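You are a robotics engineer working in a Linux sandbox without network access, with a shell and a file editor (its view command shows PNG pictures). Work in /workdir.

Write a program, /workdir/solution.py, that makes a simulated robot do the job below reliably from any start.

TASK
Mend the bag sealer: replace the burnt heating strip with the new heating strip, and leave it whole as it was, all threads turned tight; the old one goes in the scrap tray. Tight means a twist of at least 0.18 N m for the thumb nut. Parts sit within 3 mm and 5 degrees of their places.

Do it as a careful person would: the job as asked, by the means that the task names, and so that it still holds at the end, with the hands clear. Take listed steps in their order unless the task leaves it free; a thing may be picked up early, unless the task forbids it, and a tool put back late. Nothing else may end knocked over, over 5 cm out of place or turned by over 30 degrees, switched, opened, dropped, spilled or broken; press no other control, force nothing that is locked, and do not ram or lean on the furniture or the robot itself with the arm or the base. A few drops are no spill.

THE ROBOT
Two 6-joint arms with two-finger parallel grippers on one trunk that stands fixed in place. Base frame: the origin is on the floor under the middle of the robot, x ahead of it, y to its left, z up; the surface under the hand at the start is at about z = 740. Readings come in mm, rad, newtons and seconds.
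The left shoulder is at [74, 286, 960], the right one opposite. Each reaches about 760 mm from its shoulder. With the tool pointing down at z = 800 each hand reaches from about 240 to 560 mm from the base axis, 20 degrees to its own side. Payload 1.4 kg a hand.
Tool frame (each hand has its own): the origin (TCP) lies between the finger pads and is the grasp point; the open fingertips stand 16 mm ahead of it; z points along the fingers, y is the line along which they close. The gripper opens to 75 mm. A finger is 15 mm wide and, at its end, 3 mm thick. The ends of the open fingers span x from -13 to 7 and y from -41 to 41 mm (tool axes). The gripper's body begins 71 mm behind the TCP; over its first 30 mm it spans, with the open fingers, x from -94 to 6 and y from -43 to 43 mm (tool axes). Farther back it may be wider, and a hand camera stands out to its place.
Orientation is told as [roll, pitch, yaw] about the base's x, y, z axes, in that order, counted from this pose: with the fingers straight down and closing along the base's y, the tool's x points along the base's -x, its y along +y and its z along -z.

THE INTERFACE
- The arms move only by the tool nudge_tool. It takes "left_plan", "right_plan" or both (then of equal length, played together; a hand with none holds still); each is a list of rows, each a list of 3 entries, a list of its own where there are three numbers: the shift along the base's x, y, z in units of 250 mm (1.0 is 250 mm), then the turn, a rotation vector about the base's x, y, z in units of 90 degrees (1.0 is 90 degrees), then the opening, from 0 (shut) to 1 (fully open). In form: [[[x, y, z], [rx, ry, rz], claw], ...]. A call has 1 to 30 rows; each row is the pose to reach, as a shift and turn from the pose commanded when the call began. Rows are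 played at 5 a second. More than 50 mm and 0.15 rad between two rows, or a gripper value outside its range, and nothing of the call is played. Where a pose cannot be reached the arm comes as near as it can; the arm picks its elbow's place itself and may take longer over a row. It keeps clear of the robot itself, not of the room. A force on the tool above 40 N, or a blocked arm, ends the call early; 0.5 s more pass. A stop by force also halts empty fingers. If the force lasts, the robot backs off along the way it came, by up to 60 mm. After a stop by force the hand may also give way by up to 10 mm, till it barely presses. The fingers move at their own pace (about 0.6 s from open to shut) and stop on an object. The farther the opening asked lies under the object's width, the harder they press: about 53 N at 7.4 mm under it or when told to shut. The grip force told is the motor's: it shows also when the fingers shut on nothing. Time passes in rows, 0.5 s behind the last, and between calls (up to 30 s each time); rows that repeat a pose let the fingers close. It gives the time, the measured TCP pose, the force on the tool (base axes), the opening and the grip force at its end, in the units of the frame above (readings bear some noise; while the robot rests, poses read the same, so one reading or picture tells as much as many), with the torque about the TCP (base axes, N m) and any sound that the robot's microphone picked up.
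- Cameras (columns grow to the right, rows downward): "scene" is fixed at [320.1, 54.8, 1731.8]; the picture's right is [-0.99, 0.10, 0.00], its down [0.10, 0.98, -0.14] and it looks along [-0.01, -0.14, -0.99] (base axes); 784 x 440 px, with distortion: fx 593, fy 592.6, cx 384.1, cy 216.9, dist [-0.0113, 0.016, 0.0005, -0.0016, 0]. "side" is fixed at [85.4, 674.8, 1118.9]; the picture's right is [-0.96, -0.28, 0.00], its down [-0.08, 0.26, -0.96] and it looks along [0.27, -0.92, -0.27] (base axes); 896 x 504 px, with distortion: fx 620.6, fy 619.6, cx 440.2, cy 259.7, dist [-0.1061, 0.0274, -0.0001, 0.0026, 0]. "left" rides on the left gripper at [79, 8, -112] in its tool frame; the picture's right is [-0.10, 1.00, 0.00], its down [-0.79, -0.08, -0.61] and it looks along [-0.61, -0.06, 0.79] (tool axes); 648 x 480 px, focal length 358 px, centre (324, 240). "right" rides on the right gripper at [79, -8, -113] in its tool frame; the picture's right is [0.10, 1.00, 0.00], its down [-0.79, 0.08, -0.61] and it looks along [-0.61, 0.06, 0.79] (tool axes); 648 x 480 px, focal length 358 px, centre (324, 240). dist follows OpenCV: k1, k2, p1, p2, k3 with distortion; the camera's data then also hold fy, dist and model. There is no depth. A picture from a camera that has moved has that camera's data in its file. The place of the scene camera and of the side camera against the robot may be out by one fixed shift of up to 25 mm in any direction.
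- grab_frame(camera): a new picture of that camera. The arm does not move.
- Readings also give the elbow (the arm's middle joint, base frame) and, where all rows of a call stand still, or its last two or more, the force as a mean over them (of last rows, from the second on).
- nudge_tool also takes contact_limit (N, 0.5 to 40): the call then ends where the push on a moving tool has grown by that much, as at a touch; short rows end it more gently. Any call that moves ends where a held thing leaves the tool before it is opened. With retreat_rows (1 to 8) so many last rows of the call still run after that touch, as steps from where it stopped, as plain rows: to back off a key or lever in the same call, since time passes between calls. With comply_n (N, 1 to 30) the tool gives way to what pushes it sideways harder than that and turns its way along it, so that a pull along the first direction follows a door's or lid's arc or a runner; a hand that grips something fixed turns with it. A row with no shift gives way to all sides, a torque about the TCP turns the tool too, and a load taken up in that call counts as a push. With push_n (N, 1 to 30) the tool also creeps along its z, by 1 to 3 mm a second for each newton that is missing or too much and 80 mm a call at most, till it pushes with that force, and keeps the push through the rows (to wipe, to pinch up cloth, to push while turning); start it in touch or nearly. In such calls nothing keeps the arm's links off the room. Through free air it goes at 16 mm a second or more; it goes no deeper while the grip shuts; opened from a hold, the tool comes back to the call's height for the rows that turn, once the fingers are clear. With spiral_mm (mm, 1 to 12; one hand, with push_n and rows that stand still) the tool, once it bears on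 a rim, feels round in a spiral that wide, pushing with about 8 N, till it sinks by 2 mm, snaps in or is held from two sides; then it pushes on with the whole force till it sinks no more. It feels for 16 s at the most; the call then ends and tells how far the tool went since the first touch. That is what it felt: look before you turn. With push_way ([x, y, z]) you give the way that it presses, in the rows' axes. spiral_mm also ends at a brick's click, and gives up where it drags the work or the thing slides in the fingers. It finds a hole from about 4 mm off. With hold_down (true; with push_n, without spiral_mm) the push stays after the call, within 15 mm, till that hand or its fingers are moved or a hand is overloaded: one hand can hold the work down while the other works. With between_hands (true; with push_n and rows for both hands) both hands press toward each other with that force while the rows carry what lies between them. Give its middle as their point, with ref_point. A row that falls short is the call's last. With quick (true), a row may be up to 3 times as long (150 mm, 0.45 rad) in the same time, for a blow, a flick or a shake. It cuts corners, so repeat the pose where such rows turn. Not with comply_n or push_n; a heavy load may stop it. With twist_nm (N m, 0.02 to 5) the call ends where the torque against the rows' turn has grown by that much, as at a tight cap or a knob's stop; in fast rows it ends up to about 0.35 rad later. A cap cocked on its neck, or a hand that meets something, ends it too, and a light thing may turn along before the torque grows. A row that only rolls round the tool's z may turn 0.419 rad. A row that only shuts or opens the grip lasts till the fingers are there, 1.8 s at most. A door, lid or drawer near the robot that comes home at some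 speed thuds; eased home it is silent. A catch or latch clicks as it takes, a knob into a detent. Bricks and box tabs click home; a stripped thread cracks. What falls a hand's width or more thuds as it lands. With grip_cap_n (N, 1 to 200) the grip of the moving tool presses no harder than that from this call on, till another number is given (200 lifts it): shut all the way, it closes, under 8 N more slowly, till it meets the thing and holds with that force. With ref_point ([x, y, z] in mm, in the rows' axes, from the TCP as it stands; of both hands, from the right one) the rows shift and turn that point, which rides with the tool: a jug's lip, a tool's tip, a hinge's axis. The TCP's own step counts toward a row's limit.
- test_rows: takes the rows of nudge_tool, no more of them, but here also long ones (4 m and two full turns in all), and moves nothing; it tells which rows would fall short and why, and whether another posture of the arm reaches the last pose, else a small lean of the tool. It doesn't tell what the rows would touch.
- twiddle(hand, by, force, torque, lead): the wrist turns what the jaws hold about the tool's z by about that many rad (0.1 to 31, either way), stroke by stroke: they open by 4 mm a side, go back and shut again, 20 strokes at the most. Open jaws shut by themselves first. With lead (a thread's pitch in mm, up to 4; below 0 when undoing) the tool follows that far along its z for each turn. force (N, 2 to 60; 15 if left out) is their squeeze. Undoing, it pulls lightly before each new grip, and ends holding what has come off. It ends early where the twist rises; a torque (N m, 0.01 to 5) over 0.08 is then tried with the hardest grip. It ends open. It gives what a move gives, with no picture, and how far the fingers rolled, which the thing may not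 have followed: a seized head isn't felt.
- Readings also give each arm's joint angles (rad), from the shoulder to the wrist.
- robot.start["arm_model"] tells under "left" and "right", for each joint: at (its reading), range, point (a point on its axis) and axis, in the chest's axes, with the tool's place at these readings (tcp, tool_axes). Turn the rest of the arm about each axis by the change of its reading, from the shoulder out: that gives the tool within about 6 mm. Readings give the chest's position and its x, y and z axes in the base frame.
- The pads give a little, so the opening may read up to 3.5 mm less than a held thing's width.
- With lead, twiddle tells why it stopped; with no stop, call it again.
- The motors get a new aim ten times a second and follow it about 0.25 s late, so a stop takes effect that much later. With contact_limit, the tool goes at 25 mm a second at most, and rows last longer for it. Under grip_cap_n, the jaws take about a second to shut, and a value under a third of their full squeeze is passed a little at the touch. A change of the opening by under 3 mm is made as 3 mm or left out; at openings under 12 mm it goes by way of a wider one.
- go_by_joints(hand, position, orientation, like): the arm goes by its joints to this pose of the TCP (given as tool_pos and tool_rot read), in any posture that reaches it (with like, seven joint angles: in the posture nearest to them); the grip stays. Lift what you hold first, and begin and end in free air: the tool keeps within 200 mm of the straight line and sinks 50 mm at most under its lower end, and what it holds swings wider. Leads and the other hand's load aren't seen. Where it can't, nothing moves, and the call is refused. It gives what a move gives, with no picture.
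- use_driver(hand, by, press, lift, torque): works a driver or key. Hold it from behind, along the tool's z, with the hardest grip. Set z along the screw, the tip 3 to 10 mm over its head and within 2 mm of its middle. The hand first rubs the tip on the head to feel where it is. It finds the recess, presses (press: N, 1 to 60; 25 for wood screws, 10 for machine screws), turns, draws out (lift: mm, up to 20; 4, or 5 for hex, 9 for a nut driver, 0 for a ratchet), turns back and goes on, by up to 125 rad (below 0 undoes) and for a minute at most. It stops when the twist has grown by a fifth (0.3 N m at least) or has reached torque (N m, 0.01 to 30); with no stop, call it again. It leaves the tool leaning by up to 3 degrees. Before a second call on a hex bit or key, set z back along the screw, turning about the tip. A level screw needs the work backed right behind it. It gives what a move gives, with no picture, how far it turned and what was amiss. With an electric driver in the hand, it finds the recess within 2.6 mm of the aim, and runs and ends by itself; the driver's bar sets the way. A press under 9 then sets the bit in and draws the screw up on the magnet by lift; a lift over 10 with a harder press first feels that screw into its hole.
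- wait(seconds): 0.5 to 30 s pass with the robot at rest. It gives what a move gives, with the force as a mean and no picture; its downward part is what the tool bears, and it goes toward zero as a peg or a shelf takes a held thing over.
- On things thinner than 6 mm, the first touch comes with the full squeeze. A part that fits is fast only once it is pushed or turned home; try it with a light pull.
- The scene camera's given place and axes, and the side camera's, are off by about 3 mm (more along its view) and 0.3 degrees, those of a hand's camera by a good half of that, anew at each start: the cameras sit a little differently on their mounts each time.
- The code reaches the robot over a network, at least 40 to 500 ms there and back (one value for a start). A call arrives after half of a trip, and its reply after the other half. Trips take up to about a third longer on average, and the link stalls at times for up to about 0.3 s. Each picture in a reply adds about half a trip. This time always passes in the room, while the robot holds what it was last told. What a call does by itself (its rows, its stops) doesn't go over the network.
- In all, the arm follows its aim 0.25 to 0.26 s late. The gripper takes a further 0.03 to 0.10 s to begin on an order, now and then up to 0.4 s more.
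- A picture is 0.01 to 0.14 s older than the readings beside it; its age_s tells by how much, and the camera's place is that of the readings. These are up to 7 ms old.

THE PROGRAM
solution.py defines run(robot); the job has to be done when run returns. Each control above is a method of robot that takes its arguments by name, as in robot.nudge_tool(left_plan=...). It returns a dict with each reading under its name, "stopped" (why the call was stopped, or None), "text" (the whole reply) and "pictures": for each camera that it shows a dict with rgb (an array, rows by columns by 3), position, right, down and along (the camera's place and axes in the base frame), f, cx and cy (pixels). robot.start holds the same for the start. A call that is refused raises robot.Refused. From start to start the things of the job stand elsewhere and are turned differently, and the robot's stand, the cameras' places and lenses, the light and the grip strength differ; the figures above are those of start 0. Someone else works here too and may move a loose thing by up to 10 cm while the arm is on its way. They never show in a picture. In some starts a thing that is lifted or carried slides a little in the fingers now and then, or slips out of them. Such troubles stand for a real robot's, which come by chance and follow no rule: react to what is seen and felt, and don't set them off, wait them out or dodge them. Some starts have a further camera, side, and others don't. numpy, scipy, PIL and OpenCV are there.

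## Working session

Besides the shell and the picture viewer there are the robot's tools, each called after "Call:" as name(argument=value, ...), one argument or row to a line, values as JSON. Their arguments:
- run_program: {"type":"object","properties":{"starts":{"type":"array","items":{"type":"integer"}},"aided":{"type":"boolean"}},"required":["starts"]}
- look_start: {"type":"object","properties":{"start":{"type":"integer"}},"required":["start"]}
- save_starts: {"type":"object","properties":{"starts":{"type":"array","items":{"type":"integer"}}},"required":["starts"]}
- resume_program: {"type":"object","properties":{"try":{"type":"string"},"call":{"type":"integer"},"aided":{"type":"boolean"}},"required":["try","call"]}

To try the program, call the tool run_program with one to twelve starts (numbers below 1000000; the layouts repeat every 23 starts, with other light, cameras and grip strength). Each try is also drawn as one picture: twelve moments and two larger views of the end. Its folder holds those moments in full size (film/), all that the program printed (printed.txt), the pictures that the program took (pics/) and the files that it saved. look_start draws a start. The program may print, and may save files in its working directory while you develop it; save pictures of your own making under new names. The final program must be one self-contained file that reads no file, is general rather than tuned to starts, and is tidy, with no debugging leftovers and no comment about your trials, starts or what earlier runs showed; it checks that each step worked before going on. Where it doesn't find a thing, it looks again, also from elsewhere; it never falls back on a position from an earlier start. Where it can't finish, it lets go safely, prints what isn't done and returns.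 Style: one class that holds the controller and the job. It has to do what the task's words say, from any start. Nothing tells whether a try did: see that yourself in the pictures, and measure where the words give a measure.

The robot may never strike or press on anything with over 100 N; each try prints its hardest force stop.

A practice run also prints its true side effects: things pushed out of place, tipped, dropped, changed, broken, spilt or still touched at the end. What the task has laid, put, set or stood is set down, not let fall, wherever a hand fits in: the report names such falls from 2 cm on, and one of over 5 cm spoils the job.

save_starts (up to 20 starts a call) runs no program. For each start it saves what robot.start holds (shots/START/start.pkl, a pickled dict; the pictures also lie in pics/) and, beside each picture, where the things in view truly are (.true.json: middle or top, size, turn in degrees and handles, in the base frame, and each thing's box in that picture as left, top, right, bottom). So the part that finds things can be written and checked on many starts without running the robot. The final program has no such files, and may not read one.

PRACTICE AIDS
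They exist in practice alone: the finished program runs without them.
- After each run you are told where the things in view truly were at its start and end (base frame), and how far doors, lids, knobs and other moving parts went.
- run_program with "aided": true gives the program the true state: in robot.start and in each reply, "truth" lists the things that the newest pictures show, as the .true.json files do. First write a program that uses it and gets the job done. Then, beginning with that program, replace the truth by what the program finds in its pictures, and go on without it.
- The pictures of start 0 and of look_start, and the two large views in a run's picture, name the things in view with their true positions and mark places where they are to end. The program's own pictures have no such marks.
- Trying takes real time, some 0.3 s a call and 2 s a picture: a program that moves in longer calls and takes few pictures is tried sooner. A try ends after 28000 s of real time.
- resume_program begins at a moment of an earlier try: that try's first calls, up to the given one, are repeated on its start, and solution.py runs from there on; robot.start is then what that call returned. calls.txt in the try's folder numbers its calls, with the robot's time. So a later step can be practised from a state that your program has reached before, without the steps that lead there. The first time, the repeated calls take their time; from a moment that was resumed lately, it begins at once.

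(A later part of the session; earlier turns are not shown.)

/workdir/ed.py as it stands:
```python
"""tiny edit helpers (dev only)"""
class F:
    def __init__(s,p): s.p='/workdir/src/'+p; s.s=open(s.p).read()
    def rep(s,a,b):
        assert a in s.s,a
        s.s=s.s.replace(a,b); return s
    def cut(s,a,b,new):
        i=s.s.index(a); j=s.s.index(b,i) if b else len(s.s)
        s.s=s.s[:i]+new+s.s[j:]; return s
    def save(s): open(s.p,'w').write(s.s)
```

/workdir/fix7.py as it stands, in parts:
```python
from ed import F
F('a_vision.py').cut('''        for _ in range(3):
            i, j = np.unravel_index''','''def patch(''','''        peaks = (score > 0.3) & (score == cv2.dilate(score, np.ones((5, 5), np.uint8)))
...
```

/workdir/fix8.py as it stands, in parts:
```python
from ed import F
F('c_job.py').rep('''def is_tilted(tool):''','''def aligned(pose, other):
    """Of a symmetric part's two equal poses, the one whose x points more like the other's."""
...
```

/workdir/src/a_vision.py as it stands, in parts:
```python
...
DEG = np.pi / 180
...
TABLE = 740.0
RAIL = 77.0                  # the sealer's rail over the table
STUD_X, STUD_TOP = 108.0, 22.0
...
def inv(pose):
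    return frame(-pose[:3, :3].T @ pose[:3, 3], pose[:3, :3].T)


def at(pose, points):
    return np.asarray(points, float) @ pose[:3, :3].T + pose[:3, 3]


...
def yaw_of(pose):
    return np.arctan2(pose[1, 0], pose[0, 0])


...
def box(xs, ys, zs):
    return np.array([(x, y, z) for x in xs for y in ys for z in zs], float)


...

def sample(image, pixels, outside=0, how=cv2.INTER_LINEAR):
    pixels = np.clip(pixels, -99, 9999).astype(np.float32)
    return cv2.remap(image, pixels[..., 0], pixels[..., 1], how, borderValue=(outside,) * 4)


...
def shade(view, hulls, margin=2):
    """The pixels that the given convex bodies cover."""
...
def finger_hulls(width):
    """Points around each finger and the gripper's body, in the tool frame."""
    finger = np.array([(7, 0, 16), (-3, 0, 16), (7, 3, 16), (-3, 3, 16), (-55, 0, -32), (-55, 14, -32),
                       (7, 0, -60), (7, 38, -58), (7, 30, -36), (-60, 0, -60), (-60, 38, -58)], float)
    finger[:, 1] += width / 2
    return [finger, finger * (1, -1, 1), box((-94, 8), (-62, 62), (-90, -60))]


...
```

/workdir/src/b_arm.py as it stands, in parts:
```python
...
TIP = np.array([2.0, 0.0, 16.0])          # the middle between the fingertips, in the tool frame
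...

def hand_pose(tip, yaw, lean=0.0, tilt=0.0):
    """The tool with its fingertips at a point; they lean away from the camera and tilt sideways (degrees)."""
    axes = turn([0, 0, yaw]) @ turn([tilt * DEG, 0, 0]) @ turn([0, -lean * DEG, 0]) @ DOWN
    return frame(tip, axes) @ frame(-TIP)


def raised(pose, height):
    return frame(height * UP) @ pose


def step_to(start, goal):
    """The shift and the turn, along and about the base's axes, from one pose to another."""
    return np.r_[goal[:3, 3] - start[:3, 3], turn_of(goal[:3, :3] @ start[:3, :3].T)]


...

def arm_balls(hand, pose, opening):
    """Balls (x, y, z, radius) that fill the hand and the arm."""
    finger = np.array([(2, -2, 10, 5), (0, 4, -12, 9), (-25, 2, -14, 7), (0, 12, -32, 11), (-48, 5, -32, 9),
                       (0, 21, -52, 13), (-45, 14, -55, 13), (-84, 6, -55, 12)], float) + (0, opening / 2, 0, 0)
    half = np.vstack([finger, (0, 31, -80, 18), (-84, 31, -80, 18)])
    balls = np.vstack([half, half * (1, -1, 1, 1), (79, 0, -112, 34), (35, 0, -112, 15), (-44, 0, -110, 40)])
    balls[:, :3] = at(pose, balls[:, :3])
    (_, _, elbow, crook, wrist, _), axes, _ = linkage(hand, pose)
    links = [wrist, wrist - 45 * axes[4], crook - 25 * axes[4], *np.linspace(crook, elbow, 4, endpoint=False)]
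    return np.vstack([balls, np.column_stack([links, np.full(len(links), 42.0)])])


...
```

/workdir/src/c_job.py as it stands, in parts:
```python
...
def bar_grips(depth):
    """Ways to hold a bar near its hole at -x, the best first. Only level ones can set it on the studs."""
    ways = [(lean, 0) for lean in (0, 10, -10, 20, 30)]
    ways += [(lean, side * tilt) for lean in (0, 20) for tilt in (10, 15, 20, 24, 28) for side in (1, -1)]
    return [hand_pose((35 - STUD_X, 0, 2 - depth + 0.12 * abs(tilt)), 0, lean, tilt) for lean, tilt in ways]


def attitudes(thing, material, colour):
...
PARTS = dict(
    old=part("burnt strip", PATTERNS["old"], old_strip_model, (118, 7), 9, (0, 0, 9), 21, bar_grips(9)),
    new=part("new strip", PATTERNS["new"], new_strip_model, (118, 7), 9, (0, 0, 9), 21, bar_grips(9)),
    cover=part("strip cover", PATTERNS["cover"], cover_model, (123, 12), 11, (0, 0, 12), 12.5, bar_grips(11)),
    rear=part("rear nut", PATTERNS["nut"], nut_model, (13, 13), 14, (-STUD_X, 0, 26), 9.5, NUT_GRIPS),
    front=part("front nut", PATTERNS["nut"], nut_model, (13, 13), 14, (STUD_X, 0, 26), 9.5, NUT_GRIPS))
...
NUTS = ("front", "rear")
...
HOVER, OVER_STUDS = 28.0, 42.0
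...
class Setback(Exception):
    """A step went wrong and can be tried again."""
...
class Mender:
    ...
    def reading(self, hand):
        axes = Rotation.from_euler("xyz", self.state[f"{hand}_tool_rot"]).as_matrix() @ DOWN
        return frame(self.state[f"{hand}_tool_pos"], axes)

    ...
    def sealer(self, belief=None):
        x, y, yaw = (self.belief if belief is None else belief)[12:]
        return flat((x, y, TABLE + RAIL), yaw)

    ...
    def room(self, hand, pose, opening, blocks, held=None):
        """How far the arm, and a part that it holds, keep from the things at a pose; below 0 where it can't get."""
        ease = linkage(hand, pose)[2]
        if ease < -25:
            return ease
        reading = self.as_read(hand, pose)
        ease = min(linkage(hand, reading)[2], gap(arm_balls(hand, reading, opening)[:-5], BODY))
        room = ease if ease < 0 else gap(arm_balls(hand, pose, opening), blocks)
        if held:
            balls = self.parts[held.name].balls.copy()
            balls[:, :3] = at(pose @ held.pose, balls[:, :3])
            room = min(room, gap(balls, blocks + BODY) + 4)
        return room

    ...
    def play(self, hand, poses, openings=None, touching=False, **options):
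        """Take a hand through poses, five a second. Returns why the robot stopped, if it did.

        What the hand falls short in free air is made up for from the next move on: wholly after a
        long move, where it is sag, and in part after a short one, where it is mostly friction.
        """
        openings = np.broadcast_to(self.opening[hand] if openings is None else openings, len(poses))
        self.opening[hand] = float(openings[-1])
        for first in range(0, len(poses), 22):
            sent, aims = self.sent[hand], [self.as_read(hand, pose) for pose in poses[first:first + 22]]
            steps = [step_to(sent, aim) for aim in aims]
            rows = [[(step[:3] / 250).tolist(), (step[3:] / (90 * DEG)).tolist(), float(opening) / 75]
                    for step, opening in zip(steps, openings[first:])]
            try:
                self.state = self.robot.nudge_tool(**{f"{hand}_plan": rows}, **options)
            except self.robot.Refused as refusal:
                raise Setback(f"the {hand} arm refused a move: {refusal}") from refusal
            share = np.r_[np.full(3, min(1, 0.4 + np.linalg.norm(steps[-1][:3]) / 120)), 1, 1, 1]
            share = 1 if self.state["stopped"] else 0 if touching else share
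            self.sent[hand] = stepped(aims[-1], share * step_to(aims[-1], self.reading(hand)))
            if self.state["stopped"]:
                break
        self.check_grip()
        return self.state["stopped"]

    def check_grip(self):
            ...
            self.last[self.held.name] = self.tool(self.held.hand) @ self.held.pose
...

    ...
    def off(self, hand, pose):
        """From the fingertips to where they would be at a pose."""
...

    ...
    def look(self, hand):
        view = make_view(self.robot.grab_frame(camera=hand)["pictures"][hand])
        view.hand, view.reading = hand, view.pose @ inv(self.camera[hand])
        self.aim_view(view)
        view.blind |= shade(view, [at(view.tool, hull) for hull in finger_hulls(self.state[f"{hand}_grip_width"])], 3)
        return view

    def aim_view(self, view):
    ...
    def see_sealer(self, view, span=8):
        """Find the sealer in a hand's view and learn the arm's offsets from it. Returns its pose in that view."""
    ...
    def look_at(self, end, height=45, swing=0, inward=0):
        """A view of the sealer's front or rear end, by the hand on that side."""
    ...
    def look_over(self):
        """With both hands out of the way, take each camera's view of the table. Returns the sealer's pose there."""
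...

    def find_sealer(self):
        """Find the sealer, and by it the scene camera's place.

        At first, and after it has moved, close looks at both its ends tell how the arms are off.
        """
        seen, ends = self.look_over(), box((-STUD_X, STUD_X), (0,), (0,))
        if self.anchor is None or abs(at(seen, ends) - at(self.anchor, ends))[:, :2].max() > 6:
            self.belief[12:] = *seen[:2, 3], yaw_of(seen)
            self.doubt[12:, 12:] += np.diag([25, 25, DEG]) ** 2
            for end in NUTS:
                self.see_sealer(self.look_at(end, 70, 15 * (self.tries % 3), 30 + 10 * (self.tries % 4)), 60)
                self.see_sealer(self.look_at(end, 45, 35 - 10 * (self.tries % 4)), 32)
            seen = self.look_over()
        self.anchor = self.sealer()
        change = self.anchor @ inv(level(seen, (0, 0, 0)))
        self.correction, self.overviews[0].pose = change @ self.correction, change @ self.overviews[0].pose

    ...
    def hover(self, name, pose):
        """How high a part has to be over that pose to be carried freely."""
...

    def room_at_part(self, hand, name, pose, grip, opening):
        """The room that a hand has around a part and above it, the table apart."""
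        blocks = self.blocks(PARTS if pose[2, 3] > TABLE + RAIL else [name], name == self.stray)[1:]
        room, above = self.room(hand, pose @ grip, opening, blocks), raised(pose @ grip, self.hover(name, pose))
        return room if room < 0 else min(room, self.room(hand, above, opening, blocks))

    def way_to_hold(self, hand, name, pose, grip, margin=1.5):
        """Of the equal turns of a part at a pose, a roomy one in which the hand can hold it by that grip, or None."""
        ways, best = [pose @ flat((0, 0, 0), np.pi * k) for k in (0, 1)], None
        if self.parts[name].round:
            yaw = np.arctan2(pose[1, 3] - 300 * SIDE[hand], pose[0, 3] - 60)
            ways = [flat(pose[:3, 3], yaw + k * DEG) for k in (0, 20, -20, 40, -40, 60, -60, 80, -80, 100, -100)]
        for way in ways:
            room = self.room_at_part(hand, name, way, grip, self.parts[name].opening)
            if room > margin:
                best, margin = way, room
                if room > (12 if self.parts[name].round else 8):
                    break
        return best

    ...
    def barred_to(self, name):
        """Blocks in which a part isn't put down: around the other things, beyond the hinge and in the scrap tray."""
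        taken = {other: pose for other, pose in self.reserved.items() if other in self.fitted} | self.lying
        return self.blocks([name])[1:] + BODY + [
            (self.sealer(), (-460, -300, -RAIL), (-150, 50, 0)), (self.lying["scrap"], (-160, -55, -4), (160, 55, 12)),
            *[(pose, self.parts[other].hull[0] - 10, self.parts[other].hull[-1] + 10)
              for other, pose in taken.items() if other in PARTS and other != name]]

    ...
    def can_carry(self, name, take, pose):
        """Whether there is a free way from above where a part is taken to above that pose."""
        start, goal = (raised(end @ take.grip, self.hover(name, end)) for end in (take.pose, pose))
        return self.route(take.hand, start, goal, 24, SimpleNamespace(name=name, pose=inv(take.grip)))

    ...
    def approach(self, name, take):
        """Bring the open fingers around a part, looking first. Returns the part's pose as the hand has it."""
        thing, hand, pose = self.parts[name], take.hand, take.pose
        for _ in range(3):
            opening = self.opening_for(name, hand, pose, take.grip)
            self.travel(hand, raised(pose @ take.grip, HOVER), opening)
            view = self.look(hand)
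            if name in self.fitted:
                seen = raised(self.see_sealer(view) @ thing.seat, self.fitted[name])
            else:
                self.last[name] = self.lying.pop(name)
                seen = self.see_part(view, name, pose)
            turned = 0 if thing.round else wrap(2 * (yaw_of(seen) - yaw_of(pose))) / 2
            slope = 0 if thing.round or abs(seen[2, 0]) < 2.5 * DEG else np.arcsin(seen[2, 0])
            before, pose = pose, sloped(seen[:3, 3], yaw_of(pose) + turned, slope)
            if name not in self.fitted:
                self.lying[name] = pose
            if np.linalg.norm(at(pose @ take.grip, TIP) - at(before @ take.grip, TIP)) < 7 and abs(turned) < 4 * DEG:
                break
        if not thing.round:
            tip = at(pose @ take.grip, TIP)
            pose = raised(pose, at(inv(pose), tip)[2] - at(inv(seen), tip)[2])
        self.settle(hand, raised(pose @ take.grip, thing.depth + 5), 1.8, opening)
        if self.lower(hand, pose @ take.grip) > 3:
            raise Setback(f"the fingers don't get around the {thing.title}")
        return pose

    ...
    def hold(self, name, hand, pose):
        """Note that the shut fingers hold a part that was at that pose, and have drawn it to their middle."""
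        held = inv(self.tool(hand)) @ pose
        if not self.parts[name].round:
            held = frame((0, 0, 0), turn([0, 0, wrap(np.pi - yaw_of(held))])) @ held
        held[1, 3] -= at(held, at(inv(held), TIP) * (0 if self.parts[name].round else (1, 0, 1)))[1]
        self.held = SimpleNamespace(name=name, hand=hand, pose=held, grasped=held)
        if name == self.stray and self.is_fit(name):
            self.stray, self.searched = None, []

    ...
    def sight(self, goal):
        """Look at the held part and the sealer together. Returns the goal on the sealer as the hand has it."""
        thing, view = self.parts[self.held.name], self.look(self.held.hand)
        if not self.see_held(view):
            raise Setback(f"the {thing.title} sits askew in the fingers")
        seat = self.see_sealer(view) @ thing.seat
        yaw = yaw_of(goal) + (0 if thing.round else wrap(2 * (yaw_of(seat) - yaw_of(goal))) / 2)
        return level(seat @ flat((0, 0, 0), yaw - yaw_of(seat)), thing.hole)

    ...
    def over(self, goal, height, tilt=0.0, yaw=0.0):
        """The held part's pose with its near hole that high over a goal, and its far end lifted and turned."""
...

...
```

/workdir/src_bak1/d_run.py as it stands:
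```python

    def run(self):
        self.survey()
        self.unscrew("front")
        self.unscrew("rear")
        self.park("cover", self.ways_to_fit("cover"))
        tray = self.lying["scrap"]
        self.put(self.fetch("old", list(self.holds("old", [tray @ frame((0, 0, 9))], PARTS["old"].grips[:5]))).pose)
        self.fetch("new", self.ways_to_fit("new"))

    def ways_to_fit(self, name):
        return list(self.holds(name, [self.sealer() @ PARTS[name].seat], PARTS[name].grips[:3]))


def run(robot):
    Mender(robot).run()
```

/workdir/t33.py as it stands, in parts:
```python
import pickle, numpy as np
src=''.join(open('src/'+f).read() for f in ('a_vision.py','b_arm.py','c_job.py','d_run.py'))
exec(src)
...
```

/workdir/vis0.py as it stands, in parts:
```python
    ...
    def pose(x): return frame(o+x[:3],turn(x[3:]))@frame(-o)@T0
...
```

View /workdir/v/m.png

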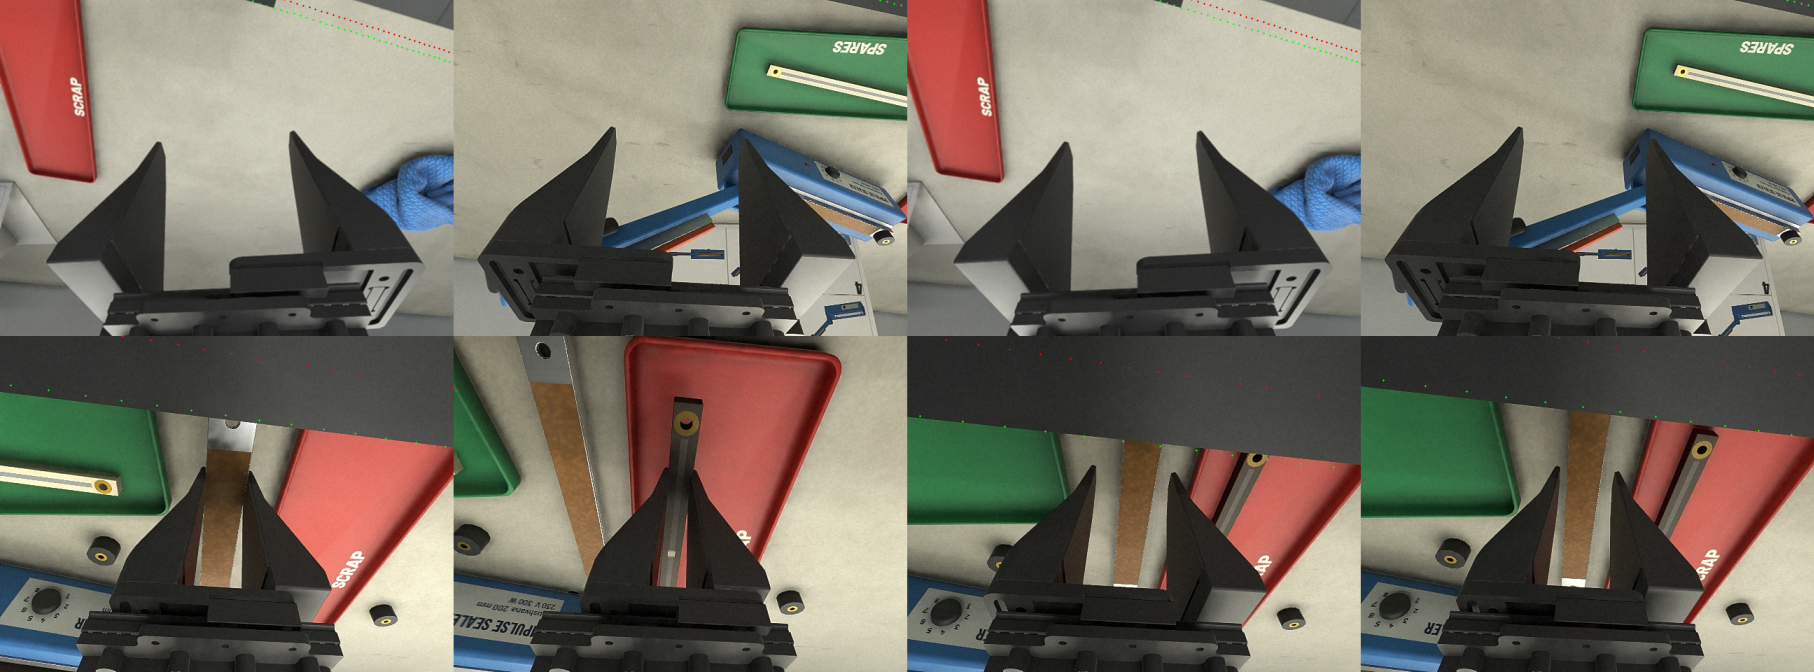

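```bash
cd /workdir; python - <<'EOF'
from ed import F
F('b_arm.py').rep('''

def hand_pose(tip''','''STAND = (168, 862), (158, TABLE)          # x and z of the upper and lower front edge of the robot's stand


def hand_pose(tip''').rep('''def arm_balls(''','''def behind_stand(eye, rays):
    """Which rays from a camera run into the robot's stand before they reach the table."""
    slope = rays[..., 0] / np.maximum(-rays[..., 2], 1e-6)
    return np.any([eye[0] + slope * max(0, eye[2] - z) < x for x, z in STAND], axis=0)


def arm_balls(''').save()
f=F('c_job.py')
f.rep('''    ways += [(lean, side * tilt) for lean in (0, 20) for tilt in (10, 15, 20, 24, 28) for side in (1, -1)]
    return [hand_pose((35 - STUD_X, 0, 2 - depth + 0.12 * abs(tilt)), 0, lean, tilt) for lean, tilt in ways]
''','''    ways += [(lean, side * tilt) for lean in (0, 20) for tilt in (10, 15, 20, 24, 28) for side in (1, -1)]
    return [hand_pose((x, 0, 2 - depth + 0.12 * abs(tilt)), 0, lean, tilt)
            for x, some in ((35 - STUD_X, ways), (0, ways[:9]), (45, ways[:3])) for lean, tilt in some]
''')
f.rep('''"""Ways to hold a bar near its hole at -x, the best first. Only level ones can set it on the studs."""''',
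      '''"""Ways to hold a bar, the best first. Only level ones near its hole at -x can set it on the studs."""''')
f.rep('''        view.blind |= shade(view, [at(view.tool, hull) for hull in finger_hulls(self.state[f"{hand}_grip_width"])], 3)
''','''        view.blind |= shade(view, [at(view.tool, hull) for hull in finger_hulls(self.state[f"{hand}_grip_width"])], 3)
        view.blind |= behind_stand(view.pose[:3, 3], rays_of(view))
''')
f.cut('''        """The room that a hand has around a part and above it''','''    def way_to_hold(''','''        """The room that a hand has around a part and above it, the table apart; none if it can't see it from there."""
        eye = (raised(pose @ grip, HOVER) @ self.camera[hand])[:3, 3]
        near_end = at(grip, TIP) * (1, 0, 0) - (min(40, self.parts[name].half[0]), 0, 0)
        if behind_stand(eye, at(pose, near_end) - eye):
            return -50
        blocks = self.blocks(PARTS if pose[2, 3] > TABLE + RAIL else [name], name == self.stray)[1:]
        room, above = self.room(hand, pose @ grip, opening, blocks), raised(pose @ grip, self.hover(name, pose))
        return room if room < 0 else min(room, self.room(hand, above, opening, blocks))

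''')
f.rep('''abs(turned) < 4 * DEG:
                break
''','''abs(turned) < 4 * DEG:
                break
        else:
            raise Setback(f"the looks at the {thing.title} don't agree")
''')
f.rep("(self.sealer(), (-460, -300, -RAIL), (-150, 50, 0))","(self.sealer(), (-900, -300, -RAIL), (-150, 50, 0))")
f.rep('''            if self.state["stopped"]:
                break
        self.check_grip()''','''            if self.state["stopped"] or np.linalg.norm(step_to(aims[-1], self.reading(hand))[:3]) > 25:
                break
        self.check_grip()''')
f.rep('''            balls = self.parts[held.name].balls.copy()
            balls[:, :3] = at(pose @ held.pose, balls[:, :3])
''','''            balls = np.vstack([self.parts[held.name].balls + (shift, 0, 0, 0) for shift in held.shifts])
            balls[:, :3] = at(pose @ held.pose, balls[:, :3])
''')
f.rep("SimpleNamespace(name=name, pose=inv(take.grip))","SimpleNamespace(name=name, pose=inv(take.grip), shifts=[0])")
f.rep("self.held = SimpleNamespace(name=name, hand=hand, pose=held, grasped=held)","self.held = SimpleNamespace(name=name, hand=hand, pose=held, grasped=held, shifts=[0])")
f.rep('''            raise Setback(f"the {thing.title} sits askew in the fingers")''','''            self.held.shifts = [0] if thing.round else [-80, 30]    # it needs room for wherever it may have slid
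            raise Setback(f"the {thing.title} sits askew in the fingers")''')
f.cut('''    def find_sealer(self):''','''            for end in NUTS:
                self.see_sealer(self.look_at(end, 70''','''    def sealer_moved(self, seen):
        """Whether a pose seen from above differs from the one last worked out; if so, it is taken over."""
        ends = box((-STUD_X, STUD_X), (0,), (0,))
        moved = self.anchor is None or abs(at(seen, ends) - at(self.anchor, ends))[:, :2].max() > 6
        if moved:
            self.belief[12:] = *seen[:2, 3], yaw_of(seen)
            self.doubt[12:, 12:] += np.diag([25, 25, DEG]) ** 2
        return moved

    def find_sealer(self):
        """Find the sealer, and by it the scene camera's place.

        At first, and after it has moved, close looks at both its ends tell how the arms are off.
        """
        seen = self.look_over()
        if self.sealer_moved(seen):
''')
f.save()
F('a_vision.py').rep('''def sample(image''','''def rays_of(view):
    """The way in which each pixel of a camera without distortion looks."""
    pixels = np.moveaxis(np.indices(view.blind.shape)[::-1], 0, -1)
    return np.dstack([(pixels - view.centre) / view.focal, np.ones(view.blind.shape)]) @ view.pose[:3, :3].T


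def sample(image''').save()
EOF
sed -n '/def regroup/,/def run/p' src/d_run.py; grep -n "def spot_sealer" -A9 src/c_job.py; grep -h "sealer_model span 10" runs/06[24]*/log.txt | awk '{print $9, $11}' | sort -k2 -n | head -5
```

```text
    def regroup(self):
        """After a setback, free the hands and find the things anew."""
        self.clear_hands()
        if self.held:
            self.look_over()
            self.set_aside()
        if self.surveyed:
            self.find_things()
            if self.tries > 1:
                self.overviews += self.other_views(True)

    def run(self):
452:    def spot_sealer(self, view):
453-        """The sealer's pose in a view of the table, or None."""
454-        yaws = np.arange(0, 360, 4) * DEG
455-        for place in search(view, PATTERNS["sealer"], TABLE + RAIL, (450, -100), (200, 280), yaws):
456-            found = locate(view, self.sealer_edges(), place, (10, 10, 12, 0.3, 0.3, 3), span=10, swing=3)
457-            if found.share > 0.4:
458-                return found.pose
459-        return None
460-
461-    def spot_tray(self, view, name):
0.82 0.3
0.93 0.31
0.78 0.32
0.84 0.32
0.86 0.32
```

```bash
cd /workdir && cat src/d_run.py && wc -l src/*.py
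```

```text
    # ------------------------------------------------------------ the whole job

    def scrap(self):
        """Lay the burnt strip in the scrap tray, which is found again if it has moved meanwhile."""
        ends = [self.fetch("old", self.ways_to_goal("old"))]
        hand, grip = ends[0].hand, ends[0].grip
        for _ in range(3):
            self.travel(hand, raised(ends[0].pose @ inv(self.held.pose), HOVER))
            if not self.tray_moved("scrap"):
                return self.put(ends[0].pose)
            self.look_over()
            self.find_tray("scrap")
            ends = [end for end in self.ways_to_goal("old") if end.hand == hand and end.grip is grip]
            if not ends:
                break
        raise Setback("the scrap tray has moved")

    def is_scrapped(self):
        if "old" not in self.lying:
            return False
        corners = at(inv(self.lying["scrap"]) @ self.lying["old"], PARTS["old"].hull)
        return np.all(abs(corners[:, :2]) < (162, 57))

    def steps_left(self):
        """What is still to do, in order, as (description, action)."""
        steps = [] if self.surveyed else [("find the things", self.survey)]
        if self.stray:
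            steps.append((f"pick up the {PARTS[self.stray].title}", self.recover))
        if self.buried:
            steps.append(("look for the burnt strip under the cover", self.uncover))
        if "old" in self.fitted:
            if "new" in self.lying and not self.way_to_take("new", self.ways_to_goal("new")):
                steps.append(("lay the new strip ready", lambda: self.park("new", self.ways_to_goal("new"))))
            steps += [(f"take the {name} nut off", partial(self.unscrew, name)) for name in NUTS if name in self.fitted]
            if "cover" in self.fitted:
                steps.append(("take the cover off", lambda: self.park("cover", self.ways_to_goal("cover"))))
        if not self.is_scrapped():
            steps.append(("lay the burnt strip in the scrap tray", self.scrap))
        steps += [(f"fit the {PARTS[name].title}", partial(self.install, name))
                  for name in ("new", "cover") if name not in self.fitted or "old" in self.fitted]
        return steps + [(f"screw the {name} nut on", partial(self.screw_on, name))
                        for name in NUTS if name not in self.tight]

    def clear_hands(self):
        """Raise the hands out of the work; one that holds no loose part opens first."""
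        for hand in SIDE:
            if at(self.tool(hand), TIP)[2] > TABLE + RAIL + 60:
                continue
            if self.held_by(hand):
                self.rise(hand, HOVER, 4.0)
            else:
                self.set_fingers(hand, max(self.opening[hand], self.state[f"{hand}_grip_width"] + 10))
                self.rise(hand, HOVER, 10.0)

    def set_aside(self):
        """Put the held part down on a free spot."""
        held = self.held
        take = SimpleNamespace(hand=held.hand, grip=inv(held.pose), pose=self.tool(held.hand) @ held.pose)
        self.put(self.way_to_park(held.name, [take])[1])

    def regroup(self):
        """After a setback, free the hands and find the things anew."""
        self.clear_hands()
        if self.held:
            self.look_over()
            self.set_aside()
        if self.surveyed:
            self.find_things()
            if self.tries > 1:
                self.overviews += self.other_views(True)

    def run(self):
        """Work through the steps; after a setback regroup, and go on from the state that is found."""
        trouble = None
        for _ in range(50):
            try:
                if trouble:
                    self.regroup()
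                if self.steps_left():
                    self.steps_left()[0][1]()
                trouble, self.tries = None, 0
                if not self.steps_left():
                    self.find_things()
                    if not self.steps_left():
                        print("The sealer is mended.")
                        return
            except TROUBLES as setback:
                trouble, self.tries = setback, self.tries + 1
                print(f"Setback: {setback}.")
                if self.tries > 7:
                    break
        self.give_up()

    def give_up(self):
        for action in (self.clear_hands, lambda: self.held and self.set_aside(), self.go_home):
            with suppress(*TROUBLES):
                action()
        print("Not done: " + "; ".join(description for description, _ in self.steps_left()) + ".")


def run(robot):
    Mender(robot).run()
   437 src/a_vision.py
   126 src/b_arm.py
  1196 src/c_job.py
   103 src/d_run.py
   155 src/z_dev.py
  2017 total
```

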